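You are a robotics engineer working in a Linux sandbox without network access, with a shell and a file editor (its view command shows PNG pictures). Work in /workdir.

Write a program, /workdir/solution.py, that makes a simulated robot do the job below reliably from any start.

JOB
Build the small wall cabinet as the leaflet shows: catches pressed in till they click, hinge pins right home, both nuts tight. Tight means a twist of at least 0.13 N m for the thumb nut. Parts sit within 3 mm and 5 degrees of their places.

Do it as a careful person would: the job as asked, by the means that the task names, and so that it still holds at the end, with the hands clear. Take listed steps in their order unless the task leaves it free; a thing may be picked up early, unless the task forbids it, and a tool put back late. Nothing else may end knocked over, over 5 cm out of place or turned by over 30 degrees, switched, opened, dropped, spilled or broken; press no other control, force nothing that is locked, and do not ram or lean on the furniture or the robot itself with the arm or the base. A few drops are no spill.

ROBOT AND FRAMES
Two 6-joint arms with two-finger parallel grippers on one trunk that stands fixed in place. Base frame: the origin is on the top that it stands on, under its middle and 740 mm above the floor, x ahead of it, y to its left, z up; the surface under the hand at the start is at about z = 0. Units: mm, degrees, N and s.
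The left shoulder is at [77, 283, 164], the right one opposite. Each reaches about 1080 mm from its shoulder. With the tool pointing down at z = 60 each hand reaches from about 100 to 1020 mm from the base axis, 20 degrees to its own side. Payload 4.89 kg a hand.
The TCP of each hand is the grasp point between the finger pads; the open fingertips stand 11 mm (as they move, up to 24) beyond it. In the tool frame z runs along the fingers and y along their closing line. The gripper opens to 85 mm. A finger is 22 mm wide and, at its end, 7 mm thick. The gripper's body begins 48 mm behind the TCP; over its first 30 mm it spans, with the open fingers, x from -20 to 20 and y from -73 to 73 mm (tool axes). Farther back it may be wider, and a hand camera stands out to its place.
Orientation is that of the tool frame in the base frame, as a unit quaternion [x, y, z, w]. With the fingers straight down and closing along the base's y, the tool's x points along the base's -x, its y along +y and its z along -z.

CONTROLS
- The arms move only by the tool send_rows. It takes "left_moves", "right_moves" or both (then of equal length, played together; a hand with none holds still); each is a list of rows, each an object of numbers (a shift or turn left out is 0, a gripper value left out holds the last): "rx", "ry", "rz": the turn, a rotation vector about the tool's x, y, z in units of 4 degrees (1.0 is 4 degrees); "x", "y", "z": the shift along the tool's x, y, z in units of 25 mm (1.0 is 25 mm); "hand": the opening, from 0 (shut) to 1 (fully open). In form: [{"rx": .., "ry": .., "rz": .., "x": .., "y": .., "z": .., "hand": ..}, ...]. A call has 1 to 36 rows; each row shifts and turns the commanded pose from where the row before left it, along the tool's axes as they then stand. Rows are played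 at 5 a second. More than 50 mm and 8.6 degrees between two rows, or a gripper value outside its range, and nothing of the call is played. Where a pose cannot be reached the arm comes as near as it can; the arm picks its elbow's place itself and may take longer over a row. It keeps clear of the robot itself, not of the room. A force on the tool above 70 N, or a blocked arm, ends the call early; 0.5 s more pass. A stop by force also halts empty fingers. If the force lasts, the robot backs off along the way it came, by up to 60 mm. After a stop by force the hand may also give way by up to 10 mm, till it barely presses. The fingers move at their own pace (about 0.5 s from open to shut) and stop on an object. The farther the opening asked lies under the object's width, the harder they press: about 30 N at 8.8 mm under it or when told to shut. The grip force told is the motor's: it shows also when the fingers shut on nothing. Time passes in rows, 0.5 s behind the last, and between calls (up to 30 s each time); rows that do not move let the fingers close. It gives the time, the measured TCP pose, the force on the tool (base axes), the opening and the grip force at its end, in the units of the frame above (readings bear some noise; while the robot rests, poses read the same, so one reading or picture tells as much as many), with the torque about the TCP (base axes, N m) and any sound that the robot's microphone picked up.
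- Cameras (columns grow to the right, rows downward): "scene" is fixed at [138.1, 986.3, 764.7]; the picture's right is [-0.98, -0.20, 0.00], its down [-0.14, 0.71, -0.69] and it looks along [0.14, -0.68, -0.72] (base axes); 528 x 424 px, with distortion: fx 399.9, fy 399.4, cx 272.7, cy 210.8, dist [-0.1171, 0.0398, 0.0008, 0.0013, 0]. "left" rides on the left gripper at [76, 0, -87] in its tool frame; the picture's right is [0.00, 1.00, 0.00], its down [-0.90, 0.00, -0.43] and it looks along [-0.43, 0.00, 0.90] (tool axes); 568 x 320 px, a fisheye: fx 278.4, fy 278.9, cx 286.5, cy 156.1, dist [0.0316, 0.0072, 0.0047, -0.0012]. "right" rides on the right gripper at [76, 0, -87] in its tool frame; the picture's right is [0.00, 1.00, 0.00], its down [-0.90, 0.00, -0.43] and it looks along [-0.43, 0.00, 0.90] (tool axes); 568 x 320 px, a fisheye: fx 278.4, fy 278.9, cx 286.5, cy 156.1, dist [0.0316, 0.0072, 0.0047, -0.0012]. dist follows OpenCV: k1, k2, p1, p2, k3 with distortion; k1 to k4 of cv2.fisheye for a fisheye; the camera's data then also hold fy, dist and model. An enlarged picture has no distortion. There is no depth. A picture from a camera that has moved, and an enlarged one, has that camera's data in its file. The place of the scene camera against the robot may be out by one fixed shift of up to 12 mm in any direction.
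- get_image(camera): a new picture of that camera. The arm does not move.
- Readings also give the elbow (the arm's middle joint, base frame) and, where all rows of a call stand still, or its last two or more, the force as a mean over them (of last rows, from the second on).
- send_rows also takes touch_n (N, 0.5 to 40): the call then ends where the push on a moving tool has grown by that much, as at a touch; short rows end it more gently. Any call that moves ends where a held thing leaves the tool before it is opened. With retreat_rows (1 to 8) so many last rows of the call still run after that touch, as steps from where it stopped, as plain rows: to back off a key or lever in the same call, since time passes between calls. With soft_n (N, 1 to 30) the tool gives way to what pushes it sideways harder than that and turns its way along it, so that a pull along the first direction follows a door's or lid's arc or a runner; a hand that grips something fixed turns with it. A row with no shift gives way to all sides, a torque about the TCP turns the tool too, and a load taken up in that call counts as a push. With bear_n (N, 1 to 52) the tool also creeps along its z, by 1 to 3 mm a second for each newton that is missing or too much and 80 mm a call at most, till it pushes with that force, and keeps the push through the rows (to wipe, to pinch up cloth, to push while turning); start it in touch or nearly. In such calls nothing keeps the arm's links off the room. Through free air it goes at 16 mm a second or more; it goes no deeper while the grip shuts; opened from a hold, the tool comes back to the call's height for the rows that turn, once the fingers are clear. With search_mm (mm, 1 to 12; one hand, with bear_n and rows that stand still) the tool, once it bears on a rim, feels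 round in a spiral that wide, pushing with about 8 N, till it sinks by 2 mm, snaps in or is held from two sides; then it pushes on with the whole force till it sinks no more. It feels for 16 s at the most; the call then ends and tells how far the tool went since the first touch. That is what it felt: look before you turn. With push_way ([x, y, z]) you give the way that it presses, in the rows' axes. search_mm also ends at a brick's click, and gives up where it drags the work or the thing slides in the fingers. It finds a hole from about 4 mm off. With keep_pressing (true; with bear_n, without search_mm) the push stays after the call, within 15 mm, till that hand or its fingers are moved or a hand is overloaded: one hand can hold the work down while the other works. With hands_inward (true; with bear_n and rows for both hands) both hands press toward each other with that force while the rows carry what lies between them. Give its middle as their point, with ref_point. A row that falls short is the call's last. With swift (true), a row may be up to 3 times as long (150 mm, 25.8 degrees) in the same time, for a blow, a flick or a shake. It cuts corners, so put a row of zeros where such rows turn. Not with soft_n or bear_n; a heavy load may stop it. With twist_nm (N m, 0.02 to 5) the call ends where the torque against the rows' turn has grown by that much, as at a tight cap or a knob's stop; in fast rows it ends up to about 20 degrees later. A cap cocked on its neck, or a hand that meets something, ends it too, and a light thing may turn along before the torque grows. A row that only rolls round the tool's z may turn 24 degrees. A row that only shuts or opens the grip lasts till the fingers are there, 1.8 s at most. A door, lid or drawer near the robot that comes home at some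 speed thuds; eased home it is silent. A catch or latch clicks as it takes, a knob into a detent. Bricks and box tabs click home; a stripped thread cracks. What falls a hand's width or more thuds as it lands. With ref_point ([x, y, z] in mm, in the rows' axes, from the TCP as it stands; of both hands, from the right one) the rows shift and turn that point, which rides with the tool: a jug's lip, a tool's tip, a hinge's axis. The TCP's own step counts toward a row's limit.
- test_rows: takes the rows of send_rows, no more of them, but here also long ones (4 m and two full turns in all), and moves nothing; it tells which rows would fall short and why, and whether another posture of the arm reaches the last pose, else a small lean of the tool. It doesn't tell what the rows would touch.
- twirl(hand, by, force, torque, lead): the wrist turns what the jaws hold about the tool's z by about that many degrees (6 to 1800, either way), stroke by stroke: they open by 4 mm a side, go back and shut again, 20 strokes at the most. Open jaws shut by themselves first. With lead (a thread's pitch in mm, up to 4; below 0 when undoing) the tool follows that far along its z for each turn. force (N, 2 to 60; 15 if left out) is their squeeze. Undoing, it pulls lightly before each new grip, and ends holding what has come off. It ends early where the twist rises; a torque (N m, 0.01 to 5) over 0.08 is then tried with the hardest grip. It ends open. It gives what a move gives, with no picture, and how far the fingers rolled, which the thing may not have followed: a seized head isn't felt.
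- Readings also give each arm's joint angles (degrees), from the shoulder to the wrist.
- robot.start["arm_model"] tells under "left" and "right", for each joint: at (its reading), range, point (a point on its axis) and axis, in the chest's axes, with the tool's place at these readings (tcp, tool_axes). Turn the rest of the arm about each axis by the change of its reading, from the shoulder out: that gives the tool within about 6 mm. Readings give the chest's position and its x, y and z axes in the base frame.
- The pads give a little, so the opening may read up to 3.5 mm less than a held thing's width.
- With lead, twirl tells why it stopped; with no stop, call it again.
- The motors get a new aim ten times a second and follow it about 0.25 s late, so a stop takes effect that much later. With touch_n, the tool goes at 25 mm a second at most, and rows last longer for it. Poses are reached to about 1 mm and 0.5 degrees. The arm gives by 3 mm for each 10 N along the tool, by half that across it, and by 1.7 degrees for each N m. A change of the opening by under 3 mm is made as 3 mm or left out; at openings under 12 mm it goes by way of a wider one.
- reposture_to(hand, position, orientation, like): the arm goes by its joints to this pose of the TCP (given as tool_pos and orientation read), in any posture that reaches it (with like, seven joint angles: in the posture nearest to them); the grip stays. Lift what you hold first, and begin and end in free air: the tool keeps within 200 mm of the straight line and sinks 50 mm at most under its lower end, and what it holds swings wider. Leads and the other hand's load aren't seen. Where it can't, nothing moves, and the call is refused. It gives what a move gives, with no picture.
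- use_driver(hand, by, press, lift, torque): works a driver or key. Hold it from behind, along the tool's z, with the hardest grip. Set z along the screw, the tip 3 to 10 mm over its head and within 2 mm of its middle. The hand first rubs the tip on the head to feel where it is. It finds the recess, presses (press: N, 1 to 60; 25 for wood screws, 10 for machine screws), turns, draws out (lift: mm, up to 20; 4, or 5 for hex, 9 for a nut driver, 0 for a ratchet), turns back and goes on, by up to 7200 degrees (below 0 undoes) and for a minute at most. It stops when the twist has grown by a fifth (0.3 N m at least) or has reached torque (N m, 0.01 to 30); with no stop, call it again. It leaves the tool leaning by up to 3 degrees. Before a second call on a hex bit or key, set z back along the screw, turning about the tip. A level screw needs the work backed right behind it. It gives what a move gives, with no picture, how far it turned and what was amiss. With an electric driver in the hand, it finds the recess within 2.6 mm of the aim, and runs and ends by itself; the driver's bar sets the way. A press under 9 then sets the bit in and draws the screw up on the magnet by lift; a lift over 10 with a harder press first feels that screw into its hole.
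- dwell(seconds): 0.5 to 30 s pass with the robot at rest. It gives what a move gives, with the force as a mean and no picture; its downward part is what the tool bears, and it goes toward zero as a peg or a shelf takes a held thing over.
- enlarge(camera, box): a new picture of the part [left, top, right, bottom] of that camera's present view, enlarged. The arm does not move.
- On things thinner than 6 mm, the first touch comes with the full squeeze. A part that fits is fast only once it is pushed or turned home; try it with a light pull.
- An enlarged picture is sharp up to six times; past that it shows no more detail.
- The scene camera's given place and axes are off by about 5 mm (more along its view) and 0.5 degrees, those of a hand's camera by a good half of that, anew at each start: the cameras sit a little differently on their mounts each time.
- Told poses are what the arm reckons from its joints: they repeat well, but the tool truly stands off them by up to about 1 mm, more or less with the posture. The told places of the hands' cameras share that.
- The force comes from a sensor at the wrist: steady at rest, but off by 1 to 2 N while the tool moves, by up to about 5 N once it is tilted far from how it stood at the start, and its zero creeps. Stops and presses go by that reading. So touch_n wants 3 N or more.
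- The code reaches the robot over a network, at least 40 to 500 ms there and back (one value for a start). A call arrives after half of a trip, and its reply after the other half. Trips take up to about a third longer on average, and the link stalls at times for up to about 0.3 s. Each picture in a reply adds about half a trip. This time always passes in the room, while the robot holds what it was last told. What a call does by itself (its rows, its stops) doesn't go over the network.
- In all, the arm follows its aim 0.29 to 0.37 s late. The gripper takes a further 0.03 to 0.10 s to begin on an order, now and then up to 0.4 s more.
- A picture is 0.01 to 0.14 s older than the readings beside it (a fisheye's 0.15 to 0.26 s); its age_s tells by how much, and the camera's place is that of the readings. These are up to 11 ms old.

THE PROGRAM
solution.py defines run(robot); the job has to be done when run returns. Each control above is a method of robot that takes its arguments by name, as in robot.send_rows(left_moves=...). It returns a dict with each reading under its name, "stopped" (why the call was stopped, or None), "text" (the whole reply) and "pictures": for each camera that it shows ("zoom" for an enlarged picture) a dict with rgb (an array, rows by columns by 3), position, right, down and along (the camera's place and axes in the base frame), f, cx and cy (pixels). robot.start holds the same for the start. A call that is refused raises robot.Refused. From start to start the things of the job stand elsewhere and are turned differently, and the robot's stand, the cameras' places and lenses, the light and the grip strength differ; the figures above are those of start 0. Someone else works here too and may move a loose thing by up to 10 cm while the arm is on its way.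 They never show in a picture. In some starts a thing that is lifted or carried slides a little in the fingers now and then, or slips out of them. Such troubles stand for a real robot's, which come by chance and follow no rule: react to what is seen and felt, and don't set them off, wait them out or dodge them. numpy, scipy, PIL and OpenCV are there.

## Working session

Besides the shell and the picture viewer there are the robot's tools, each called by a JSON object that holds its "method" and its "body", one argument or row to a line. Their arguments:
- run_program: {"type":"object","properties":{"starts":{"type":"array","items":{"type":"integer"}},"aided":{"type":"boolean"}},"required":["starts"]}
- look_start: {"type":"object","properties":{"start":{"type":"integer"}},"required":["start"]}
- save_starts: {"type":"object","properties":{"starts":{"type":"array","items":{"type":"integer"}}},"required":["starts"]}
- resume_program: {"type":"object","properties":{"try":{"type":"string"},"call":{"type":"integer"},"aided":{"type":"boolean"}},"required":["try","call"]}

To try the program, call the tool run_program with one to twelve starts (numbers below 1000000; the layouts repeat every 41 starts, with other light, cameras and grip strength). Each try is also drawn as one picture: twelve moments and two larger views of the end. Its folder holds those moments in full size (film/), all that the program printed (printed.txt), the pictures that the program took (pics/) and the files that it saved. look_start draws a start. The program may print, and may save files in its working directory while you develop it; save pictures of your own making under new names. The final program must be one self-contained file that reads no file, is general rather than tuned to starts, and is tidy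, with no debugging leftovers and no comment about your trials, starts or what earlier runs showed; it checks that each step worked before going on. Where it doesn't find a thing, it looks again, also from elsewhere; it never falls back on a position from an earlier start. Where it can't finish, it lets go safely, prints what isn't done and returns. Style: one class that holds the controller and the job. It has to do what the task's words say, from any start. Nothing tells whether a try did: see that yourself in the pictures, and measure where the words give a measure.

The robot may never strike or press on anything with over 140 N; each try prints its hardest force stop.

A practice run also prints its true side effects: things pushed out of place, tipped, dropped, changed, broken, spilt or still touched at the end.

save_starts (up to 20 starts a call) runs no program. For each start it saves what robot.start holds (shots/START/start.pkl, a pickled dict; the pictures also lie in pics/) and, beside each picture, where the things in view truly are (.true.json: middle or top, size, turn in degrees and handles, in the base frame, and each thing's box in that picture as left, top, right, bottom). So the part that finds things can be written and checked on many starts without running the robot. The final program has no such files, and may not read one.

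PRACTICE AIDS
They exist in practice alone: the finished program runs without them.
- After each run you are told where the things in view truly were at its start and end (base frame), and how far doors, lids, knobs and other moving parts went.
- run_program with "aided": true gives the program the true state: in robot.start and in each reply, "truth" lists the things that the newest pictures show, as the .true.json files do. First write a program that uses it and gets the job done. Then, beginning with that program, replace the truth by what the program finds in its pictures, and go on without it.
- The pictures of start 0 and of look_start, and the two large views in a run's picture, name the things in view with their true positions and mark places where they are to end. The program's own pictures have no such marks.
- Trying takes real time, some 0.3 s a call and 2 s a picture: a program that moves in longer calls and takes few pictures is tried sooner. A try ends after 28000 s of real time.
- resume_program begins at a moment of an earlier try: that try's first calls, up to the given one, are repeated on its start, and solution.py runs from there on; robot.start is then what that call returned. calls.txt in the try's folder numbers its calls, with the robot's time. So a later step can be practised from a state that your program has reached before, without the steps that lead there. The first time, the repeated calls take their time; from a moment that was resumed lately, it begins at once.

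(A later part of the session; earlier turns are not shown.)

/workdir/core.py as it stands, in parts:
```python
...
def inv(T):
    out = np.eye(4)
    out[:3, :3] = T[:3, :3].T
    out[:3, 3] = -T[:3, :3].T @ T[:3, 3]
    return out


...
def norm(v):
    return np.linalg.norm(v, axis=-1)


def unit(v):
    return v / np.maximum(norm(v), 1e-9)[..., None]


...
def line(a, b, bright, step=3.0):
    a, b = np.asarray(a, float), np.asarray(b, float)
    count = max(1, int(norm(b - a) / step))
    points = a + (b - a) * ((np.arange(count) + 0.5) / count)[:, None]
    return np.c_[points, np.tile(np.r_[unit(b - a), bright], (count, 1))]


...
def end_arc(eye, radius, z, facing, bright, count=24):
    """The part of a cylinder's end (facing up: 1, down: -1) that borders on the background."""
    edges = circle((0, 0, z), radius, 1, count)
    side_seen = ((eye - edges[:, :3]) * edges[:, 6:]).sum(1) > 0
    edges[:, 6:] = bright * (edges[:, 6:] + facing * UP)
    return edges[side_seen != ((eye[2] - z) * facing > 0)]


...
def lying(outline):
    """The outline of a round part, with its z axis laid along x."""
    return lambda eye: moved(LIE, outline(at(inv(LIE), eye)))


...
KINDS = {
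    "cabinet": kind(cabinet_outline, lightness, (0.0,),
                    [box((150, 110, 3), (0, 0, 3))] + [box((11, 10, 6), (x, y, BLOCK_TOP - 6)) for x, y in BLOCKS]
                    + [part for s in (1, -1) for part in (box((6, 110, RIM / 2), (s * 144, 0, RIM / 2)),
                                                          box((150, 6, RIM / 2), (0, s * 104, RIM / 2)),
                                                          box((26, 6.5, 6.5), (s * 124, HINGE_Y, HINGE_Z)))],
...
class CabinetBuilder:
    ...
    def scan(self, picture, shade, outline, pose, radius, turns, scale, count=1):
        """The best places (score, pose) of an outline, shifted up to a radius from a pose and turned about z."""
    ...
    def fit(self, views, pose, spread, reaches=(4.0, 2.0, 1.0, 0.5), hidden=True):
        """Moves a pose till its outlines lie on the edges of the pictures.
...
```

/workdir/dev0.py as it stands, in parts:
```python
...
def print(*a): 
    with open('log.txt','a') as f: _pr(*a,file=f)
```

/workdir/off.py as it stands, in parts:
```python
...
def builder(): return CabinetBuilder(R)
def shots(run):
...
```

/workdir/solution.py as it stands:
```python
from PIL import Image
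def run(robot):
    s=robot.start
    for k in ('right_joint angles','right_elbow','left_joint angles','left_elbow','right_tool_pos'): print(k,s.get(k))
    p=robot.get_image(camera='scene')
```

View /workdir/view/a.png

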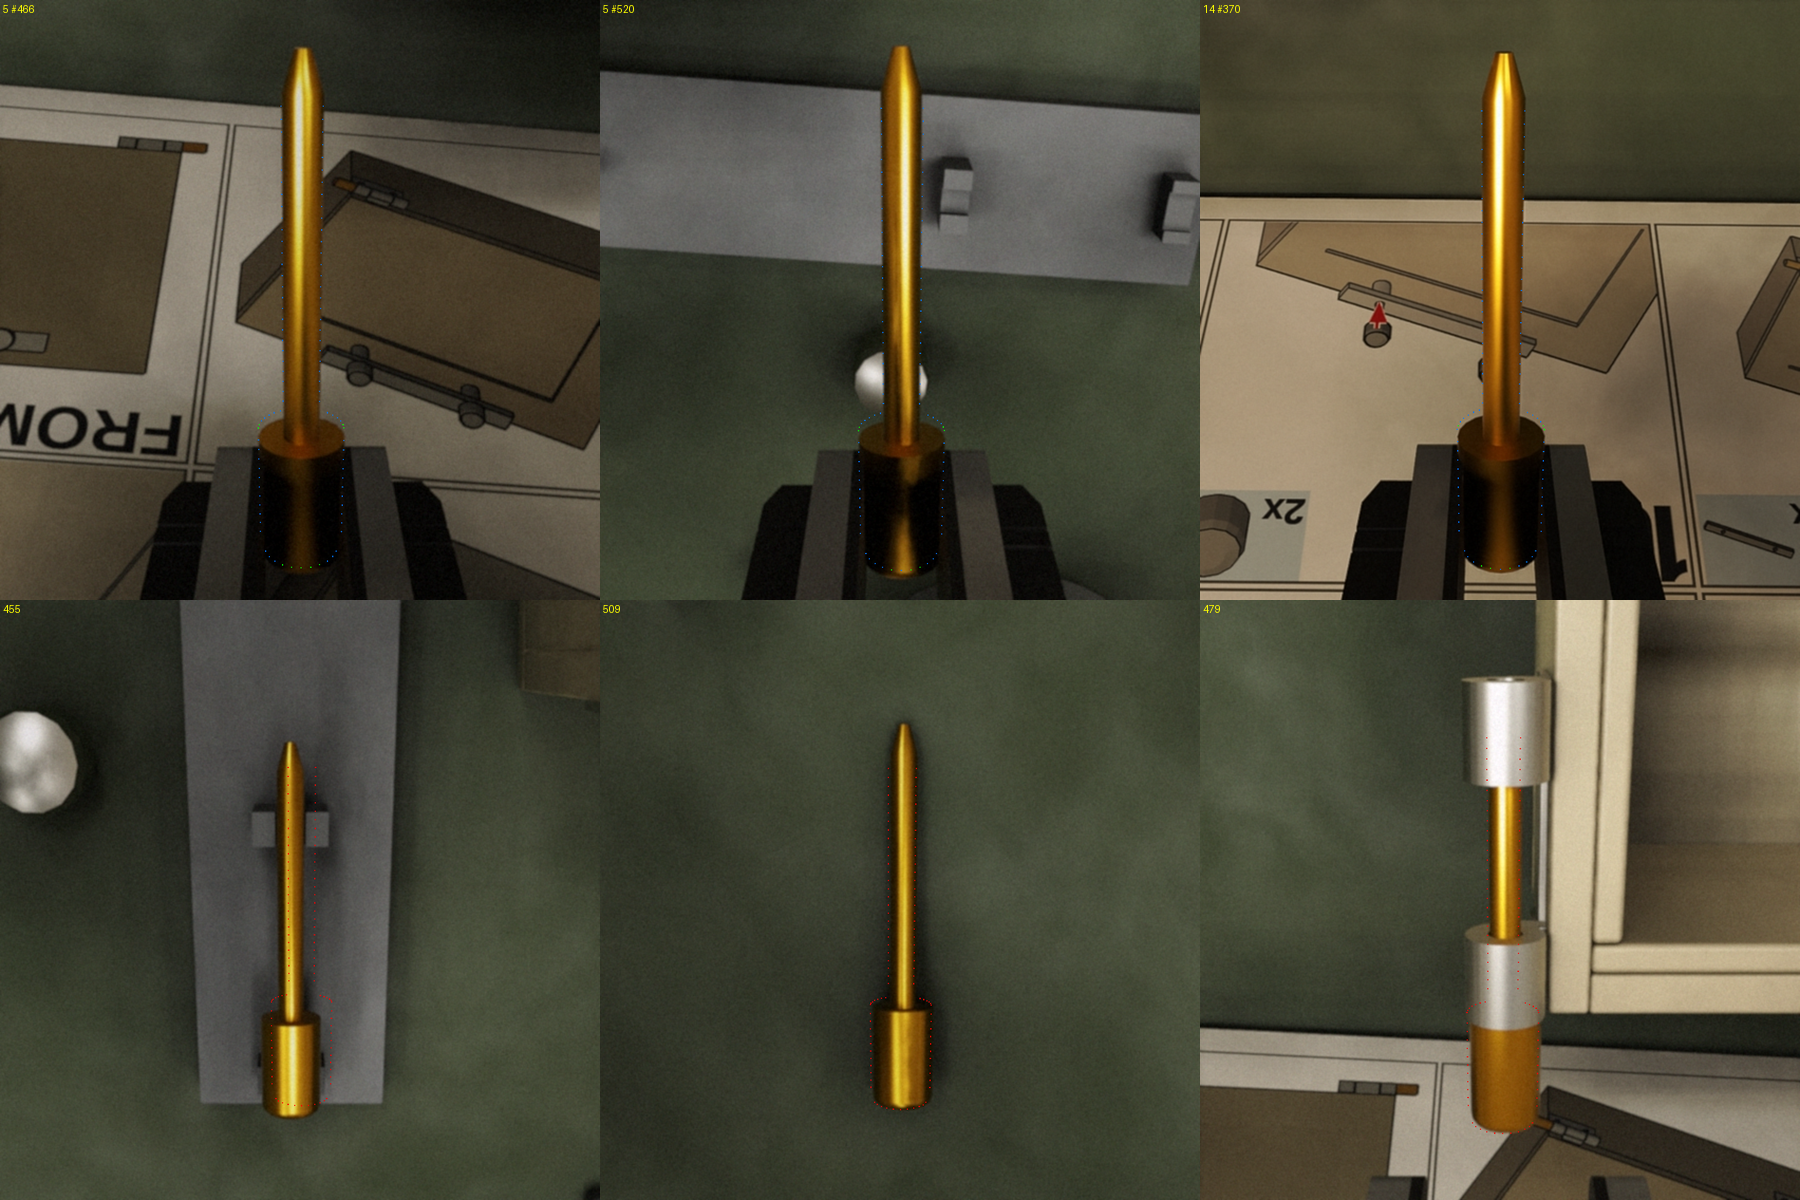

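```bash
cd /workdir && for f in runs/019_start9 runs/023_start{1,23,25}; do grep -B4 "LOST" $f/log.txt | grep " grip [0-9]\|left the tool\|LOST" | sed -E 's/ +/ /g' | cut -c1-110; for c in $(grep "LOST" $f/log.txt | sed -E 's/#([0-9]+).*/\1/'); do sed -n "$((c-5)),${c}p" $f/calls.txt | tr '\n' ';'; echo; done; done; cat > t9.py <<'E'
from off import *
F={'end':lambda e:end_arc(e,5.4,-35.5,-1,-1,48),'sh':lambda e:(lambda sh:sh[np.abs(np.cross(unit(e*(1,1,0)),sh[:,:3])[:,2])>3])(end_arc(e,6,-15.5,1,-1,72)),
 'tip':lambda e:end_arc(e,1.0,35.5,1,-1,24),'taper':lambda e:np.vstack([line((k*2.3,0,30.3),(k*1.2,0,34.7),(-k,0,0),.4) for k in(1,-1)])}
s=builder()
for n in (0,1,3,4,5,9,14,15,18):
    P=shots('runs/023_start%d'%n)
    for k,p in enumerate(P[:-1]):
        if p['tag']=='hinge pin 1' and 24<p['width']<28:
            s.mount[p['hand']]=p['mount']; pins=[t[1] for t in p['things'] if t[0]=='pin']; T=min(pins,key=lambda T:norm(T[:2,3]-p['tool'][:2,3]))
            T=s.scan(p,yellowness,KINDS['pin'].outline,T,8,(-2,0,2),.7)[0][1]
            T,sh=s.fit([(p,yellowness,KINDS['pin'].outline)],T,(3,3,0,0,0,3),(2,1,.5,.3)); o=[]
            for name in('end','sh','tip'):
                Q,q=s.fit([(p,yellowness,lying(F[name]))],T,(2,0,0,0,0,0),(1.5,1,.5,.3)); o.append((inv(T)@Q)[0,3])
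            print(n,round(sh,2),np.array(o)); break
E
python3 t9.py
```

```text
#80 grip 14.0 [-2.3 2. -0.5] [ 0.02 0.34 -0.13]
 #84 136s send_ r [161.5, 102.5, 96.5] F [-1.8, 2.3, -0.5] T [-0.29, -0.16, 0.34] w 0.0 | stopped in row 6 (ri
#84 LOST lying catch [161.5 102.5 96.5]
#311 grip 6.0 [-1.5 0.5 2.8] [-0.26 0.41 0.47]
 #313 616s send_ r [407.5, -39.4, 169.6] F [-0.8, -0.4, 1.8] T [0.04, -0.13, 0.01] w 0.0 | stopped in row 5 (r
#313 LOST divider [407.5 -39.4 169.6]
79 130.2 s send_rows;80 131.4 s send_rows;81 132.7 s send_rows;82 134.4 s send_rows;83 134.6 s test_rows;84 136.2 s send_rows;
308 608.7 s send_rows;309 610.4 s send_rows;310 612.7 s send_rows;311 613.8 s send_rows;312 615.1 s send_rows;313 616.4 s send_rows;
#131 grip 14.0 [-0.5 0.9 0.3] [-0.19 0.03 0.38]
 #135 318s send_ r [147.3, -2.4, 95.2] F [0.0, -0.2, 0.6] T [0.02, -0.03, -0.05] w 0.0 | stopped in row 8 (rig
#135 LOST lying catch [147.3 -2.4 95.2]
130 309.6 s send_rows;131 310.9 s send_rows;132 312.6 s send_rows;133 314.6 s send_rows;134 315.1 s test_rows;135 317.6 s send_rows;
 #823 1792s send_ l [298.5, -99.2, 340.3] F [0.1, -0.7, 0.2] T [0.1, 0.03, 0.0] w 0.0 | heard: thud / stopped 
#823 LOST nut [298.5 -99.2 340.3]
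818 1781.0 s enlarge;819 1784.0 s test_rows;820 1786.2 s send_rows;821 1786.7 s enlarge;822 1790.1 s test_rows;823 1792.2 s send_rows;
#493 grip 13.1 [-0.3 -0.3 0.8] [-0.6 -0.1 -0.36]
 #497 954s send_ l [486.7, 237.7, 186.1] F [-0.8, -0.7, 0.2] T [0.08, -0.12, -0.01] w 0.0 | heard: thud / stop
#497 LOST spacer [486.7 237.7 186.1]
492 947.7 s send_rows;493 948.9 s send_rows;494 950.3 s send_rows;495 952.5 s send_rows;496 952.8 s test_rows;497 954.5 s send_rows;
0 0.68 [ 0.01 -0.82 -0.69]
1 0.61 [ 0.   -0.86 -0.81]
3 0.48 [ 0.   -0.8  -0.91]
4 0.58 [ 0.01 -0.86 -0.73]
5 0.61 [-0.01 -0.92 -0.68]
9 0.41 [ 0.02 -1.03 -0.85]
14 0.83 [-0.03 -0.99 -0.94]
15 0.55 [ 0.01 -0.79 -0.58]
18 0.58 [ 0.02 -0.74 -0.48]
```

```bash
cd /workdir && ls && wc -l src/* && cat build.sh
```

```text
ba.py
build.sh
core.py
dbg.py
dev.py
dev0.py
e1.py
e2.py
e3.py
e4.py
e5.py
e6.py
e7.py
ed.py
exp.py
kall.sh
kplot.py
ksim.py
layouts.pkl
lg.sh
ls_shots.py
mkexp.py
mont.py
mounts.pkl
o1.txt
o2.txt
off.py
pics
rec.pkl
runs
shots
show.py
solution.py
src
start0
t.py
t2.py
t3.py
t4.py
t5.py
t6.py
t7.py
t8.py
t9.py
tools.py
view
x_cam.pkl
x_tool.pkl
z.py
  104 src/10_head.py
  274 src/15_shapes.py
  271 src/20_motion.py
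   33 src/30_vision.py
  145 src/35_fit.py
  248 src/40_find.py
  254 src/50_handle.py
  186 src/60_job.py
   30 src/70_run.py
    4 src/90_main.py
 1549 total
#!/bin/bash
cd /workdir
if [ -n "$1" ]; then cat src/[1-8]*.py dev.py $1 > solution.py; else cat src/*.py > solution.py; fi
cat src/[1-8]*.py > core.py
python3 -c "import ast;ast.parse(open('solution.py').read())"
```

```bash
cd /workdir && cat src/10_head* src/15_shapes*
```

```text
"""Builds the small wall cabinet with two arms and their hand cameras.

Lengths are in mm, angles in degrees. Poses are 4 x 4 matrices in the base frame.
"""
from contextlib import contextmanager, suppress
from functools import lru_cache
from itertools import islice, product
from types import SimpleNamespace

import cv2
import numpy as np
from scipy.ndimage import gaussian_filter1d
from scipy.spatial.distance import cdist
from scipy.spatial.transform import Rotation

HANDS = ("left", "right")
SIDE = {"left": 1, "right": -1}
OTHER = {"left": "right", "right": "left"}
UP = np.array([0.0, 0.0, 1.0])

# The cabinet in its own frame: x along its length, hinges towards -y, z from the table.
RIM, FLOOR = 85.0, 6.0
GROOVES = (-46.0, 46.0)
NOTCHES = (-108.0, -13.0, 79.0)
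NOTCH_FLOOR = 70.0
BLOCKS = ((113.0, 88.0), (-75.0, 88.0))
BLOCK_TOP = 70.5
HINGE_Y, HINGE_Z = -117.0, 85.5
# The door in its own frame: the cabinet's axes, z from its underside.
DOOR_THICK, STUD_TOP = 12.0, 48.0
STUDS = ((-48.0, 90.0), (48.0, 90.0))


def shift(x=0.0, y=0.0, z=0.0):
    T = np.eye(4)
    T[:3, 3] = x, y, z
    return T


def spin(vector):
    """The turn by a rotation vector in degrees."""
    T = np.eye(4)
    T[:3, :3] = Rotation.from_rotvec(vector, degrees=True).as_matrix()
    return T


def frame(point, yaw=0.0):
    return shift(*point) @ spin(UP * yaw)


def inv(T):
    out = np.eye(4)
    out[:3, :3] = T[:3, :3].T
    out[:3, 3] = -T[:3, :3].T @ T[:3, 3]
    return out


def at(T, points):
    return np.asarray(points, float) @ T[:3, :3].T + T[:3, 3]


def yaw_of(T):
    return np.degrees(np.arctan2(T[1, 0], T[0, 0]))


def turn_between(A, B):
    """The rotation vector from A to B, in A's axes."""
    return Rotation.from_matrix(A[:3, :3].T @ B[:3, :3]).as_rotvec(degrees=True)


def wrap(angle):
    return (angle + 180.0) % 360.0 - 180.0


def norm(v):
    return np.linalg.norm(v, axis=-1)


def unit(v):
    return v / np.maximum(norm(v), 1e-9)[..., None]


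def beads(a, b, radius, count):
    """Balls (x, y, z, radius) in a row."""
    return np.c_[np.linspace(a, b, count), np.full(count, float(radius))]


def fingertip(width):
    """How far the fingertips stand beyond the TCP at an opening."""
    return np.sqrt(57.06 ** 2 - (width / 2 - 5.0) ** 2) - 32.85


DOWN = spin((0, 180, 0))
LIE = spin((0, 90, 0))
MOUNT = shift(76, 0, -87) @ spin((0, -25.5, 0)) @ spin((0, 0, 90))
MAST = beads((-10, 0, 20), (-200, 0, 800), 35, 24)
WALL_X = 830.0
PARKING = (75.0, 120.0, 160.0)
# Where the hands look from: first round, and for what is still missing then.
VIEWS = ((("left", (450, 600, 400), 0), ("left", (430, 230, 400), 0), ("left", (330, 520, 380), -80),
          ("left", (260, 170, 380), -100), ("right", (400, -170, 400), 0), ("right", (300, -380, 380), 60),
          ("right", (240, -20, 380), 100)),
         (("right", (400, -560, 380), 0), ("right", (170, 30, 260), 100), ("right", (200, 290, 260), 80),
          ("left", (290, 560, 260), -100), ("left", (420, 800, 400), 0)))


# An outline is an array of edge points: place, direction of the edge, direction to its brighter side.

def line(a, b, bright, step=3.0):
    a, b = np.asarray(a, float), np.asarray(b, float)
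    count = max(1, int(norm(b - a) / step))
    points = a + (b - a) * ((np.arange(count) + 0.5) / count)[:, None]
    return np.c_[points, np.tile(np.r_[unit(b - a), bright], (count, 1))]


def circle(centre, radius, bright, count=24):
    """A level circle that is brighter outside (1) or inside (-1)."""
    angles = np.linspace(0, 2 * np.pi, count, endpoint=False)
    out = np.c_[np.cos(angles), np.sin(angles), np.zeros(count)]
    return np.c_[np.asarray(centre, float) + radius * out, np.cross(UP, out), bright * out]


def oblong(x, y, z, step=3.0):
    """A bright level face with its corners at plus and minus x and y."""
    return np.vstack([line((-x + 1, s * y, z), (x - 1, s * y, z), (0, -s, 0), step) for s in (1, -1)]
                     + [line((s * x, -y + 1, z), (s * x, y - 1, z), (-s, 0, 0), min(step, y / 8)) for s in (1, -1)])


def flanks(eye, radius, low, high, bright, step=1.5):
    """The two sides of a cylinder round the z axis, as seen from the eye."""
    towards = np.r_[eye[:2], 0] / max(norm(eye[:2]), radius * 1.01)
    cosine = radius / max(norm(eye[:2]), radius * 1.01)
    outs = [cosine * towards + s * np.sqrt(1 - cosine ** 2) * np.cross(UP, towards) for s in (1, -1)]
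    return np.vstack([line(radius * out + low * UP, radius * out + high * UP, bright * out, step) for out in outs])


def end_arc(eye, radius, z, facing, bright, count=24):
    """The part of a cylinder's end (facing up: 1, down: -1) that borders on the background."""
    edges = circle((0, 0, z), radius, 1, count)
    side_seen = ((eye - edges[:, :3]) * edges[:, 6:]).sum(1) > 0
    edges[:, 6:] = bright * (edges[:, 6:] + facing * UP)
    return edges[side_seen != ((eye[2] - z) * facing > 0)]


def moved(T, edges):
    return np.c_[at(T, edges[:, :3]), edges[:, 3:6] @ T[:3, :3].T, edges[:, 6:] @ T[:3, :3].T]


def cabinet_outline(eye):
    edges = []
    for s in (1, -1):
        edges += [line((s * 150, -107, RIM), (s * 150, 107, RIM), (-s, 0, 0)),
                  line((-90, s * 110, RIM), (90, s * 110, RIM), (0, -s, 0)),
                  line((s * 138, -94, RIM), (s * 138, -6, RIM), (s, 0, 0)),
                  line((s * 138, 94, RIM), (s * 138, 6, RIM), (s, 0, 0))]
        for a, b in ((-135, -115), (-101, -52), (-40, -20), (-6, 40), (52, 72), (86, 135)):
            edges.append(line((a, s * 98, RIM), (b, s * 98, RIM), (0, s, 0)))
        for k in (1, -1):
            for x in [x + k * 3.4 for x in GROOVES] + [x + k * 4.4 for x in NOTCHES]:
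                edges.append(line((x, s * 99.5, RIM), (x, s * 101.5, RIM), (k, 0, 0), 1))
            edges.append(line((s * 139.5, k * 3.4, RIM), (s * 141.5, k * 3.4, RIM), (0, k, 0), 1))
    return np.vstack(edges)


def finger_outline(width):
    """The fingertips in the tool frame, as the hand's camera sees them against a bright ground."""
    tip, half, edges = fingertip(width) + 0.1, width / 2, []
    for s in (1, -1):
        edges += [line((8.5, s * (half + 1), tip), (8.5, s * (half + 5.5), tip), (0, 0, 1), 0.4),
                  line((10.7, s * (half + 6.6), tip - 6), (10.7, s * (half + 6.6), tip - 14), (0, s, 0), 0.7),
                  line((6, s * half, tip), (-6, s * half, tip), (0, -s, 0), 1.0)]
    return np.vstack(edges)


def lying(outline):
    """The outline of a round part, with its z axis laid along x."""
    return lambda eye: moved(LIE, outline(at(inv(LIE), eye)))


def door_outline(eye):
    return oblong(150, 110, DOOR_THICK, 4.0)


def knuckle_outline(spans, z):
    """Bright hinge knuckles that reach over these spans of x, on either side."""
    return lambda eye: np.vstack([moved(shift(s * (a + b) / 2, HINGE_Y, z), oblong((b - a) / 2, 4, 4, 1.0))
                                  for a, b in spans for s in (1, -1)])


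def leaflet_outline(eye):
    return np.vstack([line((0, -207, 0), (0, 207, 0), (1, 0, 0), 6.0),
                      *(line((2, s * 210, 0), (40, s * 210, 0), (0, -s, 0), 2.0) for s in (1, -1))])


def block_outline(eye):
    return circle((0, 0, 0), 4.3, 1, 40)


def shelf_outline(eye):
    edges = oblong(102, 3, 36)
    slot = [line((s * 3.4, -2, 36), (s * 3.4, 2, 36), (s, 0, 0), 0.8) for s in (1, -1)]
    return np.vstack([edges[np.abs(edges[:, 0]) > 5], *slot])


def divider_outline(eye):
    return oblong(142, 3, 29)


def bar_outline(eye):
    return np.vstack([oblong(80, 8, 4), circle((48, 0, 4), 3.7, 1, 12), circle((-48, 0, 4), 3.7, 1, 12)])


def rail_outline(eye):
    return np.vstack([flanks(eye, 4, -101, 101, -1, 3.0), *(end_arc(eye, 4, s * 102.5, s, -1, 32) for s in (1, -1))])


def pin_outline(eye):
    """Its tip is towards z."""
    shoulder = end_arc(eye, 6, -15.5, 1, -1, 36)
    return np.vstack([flanks(eye, 6, -33.5, -16.5, -1), flanks(eye, 2.5, -12, 29, -1), end_arc(eye, 5.4, -35.5, -1, -1),
                      shoulder[np.abs(np.cross(unit(eye * (1, 1, 0)), shoulder[:, :3])[:, 2]) > 3]])


def catch_outline(eye):
    """Its magnet is towards z."""
    return np.vstack([flanks(eye, 7, -2, 9, 1, 0.8), flanks(eye, 4, -9.3, -5, 1, 0.8), end_arc(eye, 3.3, -10.5, -1, 1, 16),
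                      end_arc(eye, 7, 9.5, 1, 1, 32)])


def magnet_outline(eye):
    return circle((0, 0, 10.5), 5.9, -1, 36)


def stud_outline(eye):
    """From the top of the stud down."""
    return np.vstack([flanks(eye, 3, -14, -1.5, 0, 0.6), end_arc(eye, 2.8, -0.5, 1, 0, 24)])


def spacer_outline(eye):
    return np.vstack([circle((0, 0, 10), 7, -1, 32), circle((0, 0, 10), 3.3, 1, 20)])


def nut_outline(eye):
    return circle((0, 0, 6.5), 8.8, -1, 36)


def lightness(rgb):
    return rgb.mean(-1)


def greenness(rgb):
    return rgb @ np.float32([-0.5, 2, -1])


def redness(rgb):
    return 200 * (rgb[..., 0] - rgb[..., 1]) / (rgb[..., 0] + rgb[..., 1] + 20)


def yellowness(rgb):
    return rgb[..., 0] - rgb[..., 2]


def is_gold(colours):
    body = np.mean(colours([(x, y, 4) for x in range(-32, -17, 2) for y in (-3.5, -2, 0, 2, 3.5)]), 0)
    grounds = [np.median(colours([(x, y, -14) for x in range(-10, 20, 5)]), 0) for y in (-15, 15)]
    return body[2] < 0.55 * body[0] and all(yellowness(body) > yellowness(ground) + 35 for ground in grounds) \
        and any(ground[2] > 0.6 * ground[0] for ground in grounds)


def is_magnet(colours):
    disc, rim = (np.median(lightness(colours(circle((0, 0, 10), r, 1)[:, :3]))) for r in (2.5, 6.7))
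    around = np.median(lightness(colours(circle((0, 0, 0), 15, 1)[:, :3])))
    return disc > 1.7 * rim and rim < 1.15 * around


def is_black(colours):
    body = np.median(colours(circle((-3, 0, 3), 3, 1)[:, :3]), 0)
    ground = colours(circle((0, 0, -6), 17, 1)[:, :3])
    return body.max() < 125 and np.mean(greenness(ground) > 1.3 * greenness(body) + 2) > 0.7


def is_domed(colours):
    middle, edge = (np.median(lightness(colours(circle((0, 0, 8), r, 1)[:, :3]))) for r in (1.5, 5.2))
    return middle > 0.7 * edge


def box(half, centre=(0, 0, 0), turn=(0, 0, 0)):
    return shift(*centre) @ spin(turn), np.array(half, float)


def from_above(tips, width, x=0.0, lean=0.0):
    """A grasp: the tool in the part's frame, shut to `width` along y with the middle of its tips at (x, 0, tips)."""
    return shift(x, 0, tips) @ spin((0, lean, 0)) @ DOWN @ shift(z=-fingertip(width)), width


def leaning(bottom, width, x=0.0, leans=(20, -20, 35, -35, 50, -50)):
    """Grasps with a leaning tool, the lower corner of its tips just above the part's bottom."""
    return [from_above(bottom + 1 + 11 * abs(np.sin(a)), width, x - 7 * np.cos(a) * np.sign(a), np.degrees(a))
            for a in np.radians(leans)]


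def turned(grasps, turns, x=0.0):
    """The grasps, turned about the vertical and shifted along x."""
    return [(shift(x) @ S @ T, width) for T, width in grasps for S in turns]


def kind(outline, shade, heights, boxes, turn=180, step=2.5, scale=2.0, least=0.6, looks=None, count=1,
         pitch=0.0, grasps=(), makeshift=(), alike=(np.eye(4),)):
    """What a kind of thing looks like, where it may lie, how big it is and how it is taken."""
    return SimpleNamespace(**locals())


HALF_TURN = [spin(UP * yaw) for yaw in (0, 180)]
ROUND = [spin(UP * yaw) for yaw in range(0, 360, 15)]
ROLLS = [spin((roll, 0, 0)) for roll in (0, 18, -18)]
KINDS = {
    "cabinet": kind(cabinet_outline, lightness, (0.0,),
                    [box((150, 110, 3), (0, 0, 3))] + [box((11, 10, 6), (x, y, BLOCK_TOP - 6)) for x, y in BLOCKS]
                    + [part for s in (1, -1) for part in (box((6, 110, RIM / 2), (s * 144, 0, RIM / 2)),
                                                          box((150, 6, RIM / 2), (0, s * 104, RIM / 2)),
                                                          box((26, 6.5, 6.5), (s * 124, HINGE_Y, HINGE_Z)))],
                    step=2.0, scale=3.0, least=0.58),
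    "door": kind(door_outline, lightness, (30.0,),
                 [box((150, 110, 6), (0, 0, 6))] + [box((3, 3, 18), (x, y, 30)) for x, y in STUDS]
                 + [box((11, 6.5, 6.5), (s * 124, HINGE_Y, 0.5)) for s in (1, -1)], scale=3.5, least=0.55,
                 grasps=[grasp for x, y in STUDS for grasp in turned(
                     [from_above(14.0, 6.0)], [frame((x, y, 0), np.degrees(np.arctan2(-x, y))) @ S for S in HALF_TURN])]),
    "leaflet": kind(leaflet_outline, lightness, (0.0,), [box((15, 212, 150), (81, 0, 127), (0, 27, 0)),
                                                         box((60, 212, 60), (130, 0, 60))],
                    turn=0, scale=3.5, least=0.35),
    "rack": kind(None, None, (0.0,), [box((80, 123, 3), (0, 0, 3)), box((5, 123, 11), (62, 0, 11)),
                                      box((5, 123, 11), (-62, 0, 11))]),
    "strip": kind(None, None, (0.0,), [box((200, 20, 5), (0, 0, 5))] + [box((3, 3, 6), (x, 0, 16)) for x in (-55, 55)]),
    "shelf": kind(shelf_outline, lightness, (42.0,), [box((102, 3, 36))], count=2, grasps=[from_above(14.0, 6.0)],
                  alike=HALF_TURN),
    "divider": kind(divider_outline, lightness, (35.0,), [box((142, 3, 29))], step=2.0, grasps=[from_above(7.0, 6.0)],
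                    alike=HALF_TURN),
    "rail": kind(lying(rail_outline), redness, (22.0, 4.0), [box((102.5, 4, 4))], step=3.0, count=3,
                 grasps=[from_above(-6.5, 8.0)], alike=HALF_TURN),
    "bar": kind(bar_outline, lightness, (4.0, 22.0), [box((80, 8, 4))], step=3.0, least=0.68, pitch=3.0,
                grasps=[from_above(-2.8, 16.0, x) for x in (0, 25, -25, 68, -68)], alike=HALF_TURN,
                makeshift=[grasp for x in (0, 68, -68) for grasp in leaning(-4, 16.0, x)]),
    "pin": kind(lying(pin_outline), yellowness, (24.0, 6.0), [box((10, 6, 6), (-25.5, 0, 0)), box((25, 2.5, 2.5), (10, 0, 0))],
                turn=360, step=7.5, scale=1.5, looks=is_gold, count=2, alike=ROLLS,
                grasps=turned([from_above(-5.0, 12.0)], HALF_TURN[1:], -29.5),
                makeshift=turned([from_above(-5.0, 12.0)] + leaning(-6, 12.0), HALF_TURN, -25.5)),
    "lying catch": kind(lying(catch_outline), greenness, (7.0,), [box((10.5, 7, 7))], turn=360, step=20.0, scale=1.2,
                        least=0.5, looks=is_black, count=2, grasps=leaning(-7, 14.0, 3.5, (50,)),
                        makeshift=turned([from_above(-5.8, 14.0)] + leaning(-7, 14.0), HALF_TURN, 3.5)
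                        + turned(leaning(-7, 21.0), [spin(UP * 90), spin(UP * -90)])),
    "standing catch": kind(magnet_outline, lightness, (12.5, 10.5), [box((7, 7, 10.5))], turn=0, scale=1.0, least=0.73,
                           looks=is_magnet, count=2, grasps=[from_above(-0.5, 14.0, -3.0)], makeshift=leaning(-5, 14.0),
                           alike=ROUND),
    "spacer": kind(spacer_outline, lightness, (10.0, 20.0), [box((7, 7, 10))], turn=0, scale=1.0, least=0.68, count=2,
                   grasps=[from_above(-4.0, 14.0)], makeshift=leaning(-9, 14.0), alike=ROUND),
    "nut": kind(nut_outline, lightness, (8.5, 18.5), [box((9, 9, 8.5))], turn=0, scale=1.0, least=0.68, looks=is_domed,
                count=2, grasps=[from_above(-5.0, 20.0)], makeshift=leaning(-8.5, 20.0), alike=ROUND),
}
LARGE_PARTS = ("door", "shelf", "divider", "rail", "bar", "pin")
SMALL_PARTS = ("spacer", "nut", "standing catch", "lying catch")
PARTS = LARGE_PARTS + SMALL_PARTS


@lru_cache(None)
def filling(name):
    """Balls that fill a kind of thing."""
    balls = []
    for centre, half in KINDS[name].boxes:
        radius = min(max(half.min(), 5.0), 10.0)
        steps = [np.linspace(-1, 1, int(np.ceil(h / radius))) * (h - radius) if h > radius + 1 else [0] for h in half]
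        points = at(centre, np.reshape(np.meshgrid(*steps), (3, -1)).T)
        balls.append(np.c_[points, np.full(len(points), radius)])
    return np.vstack(balls)


def corners(name, margin=0.0):
    signs = np.reshape(np.meshgrid(*[(-1, 1)] * 3), (3, -1)).T
    return np.vstack([at(centre, signs * (half + (margin, margin, 0))) for centre, half in KINDS[name].boxes])
```

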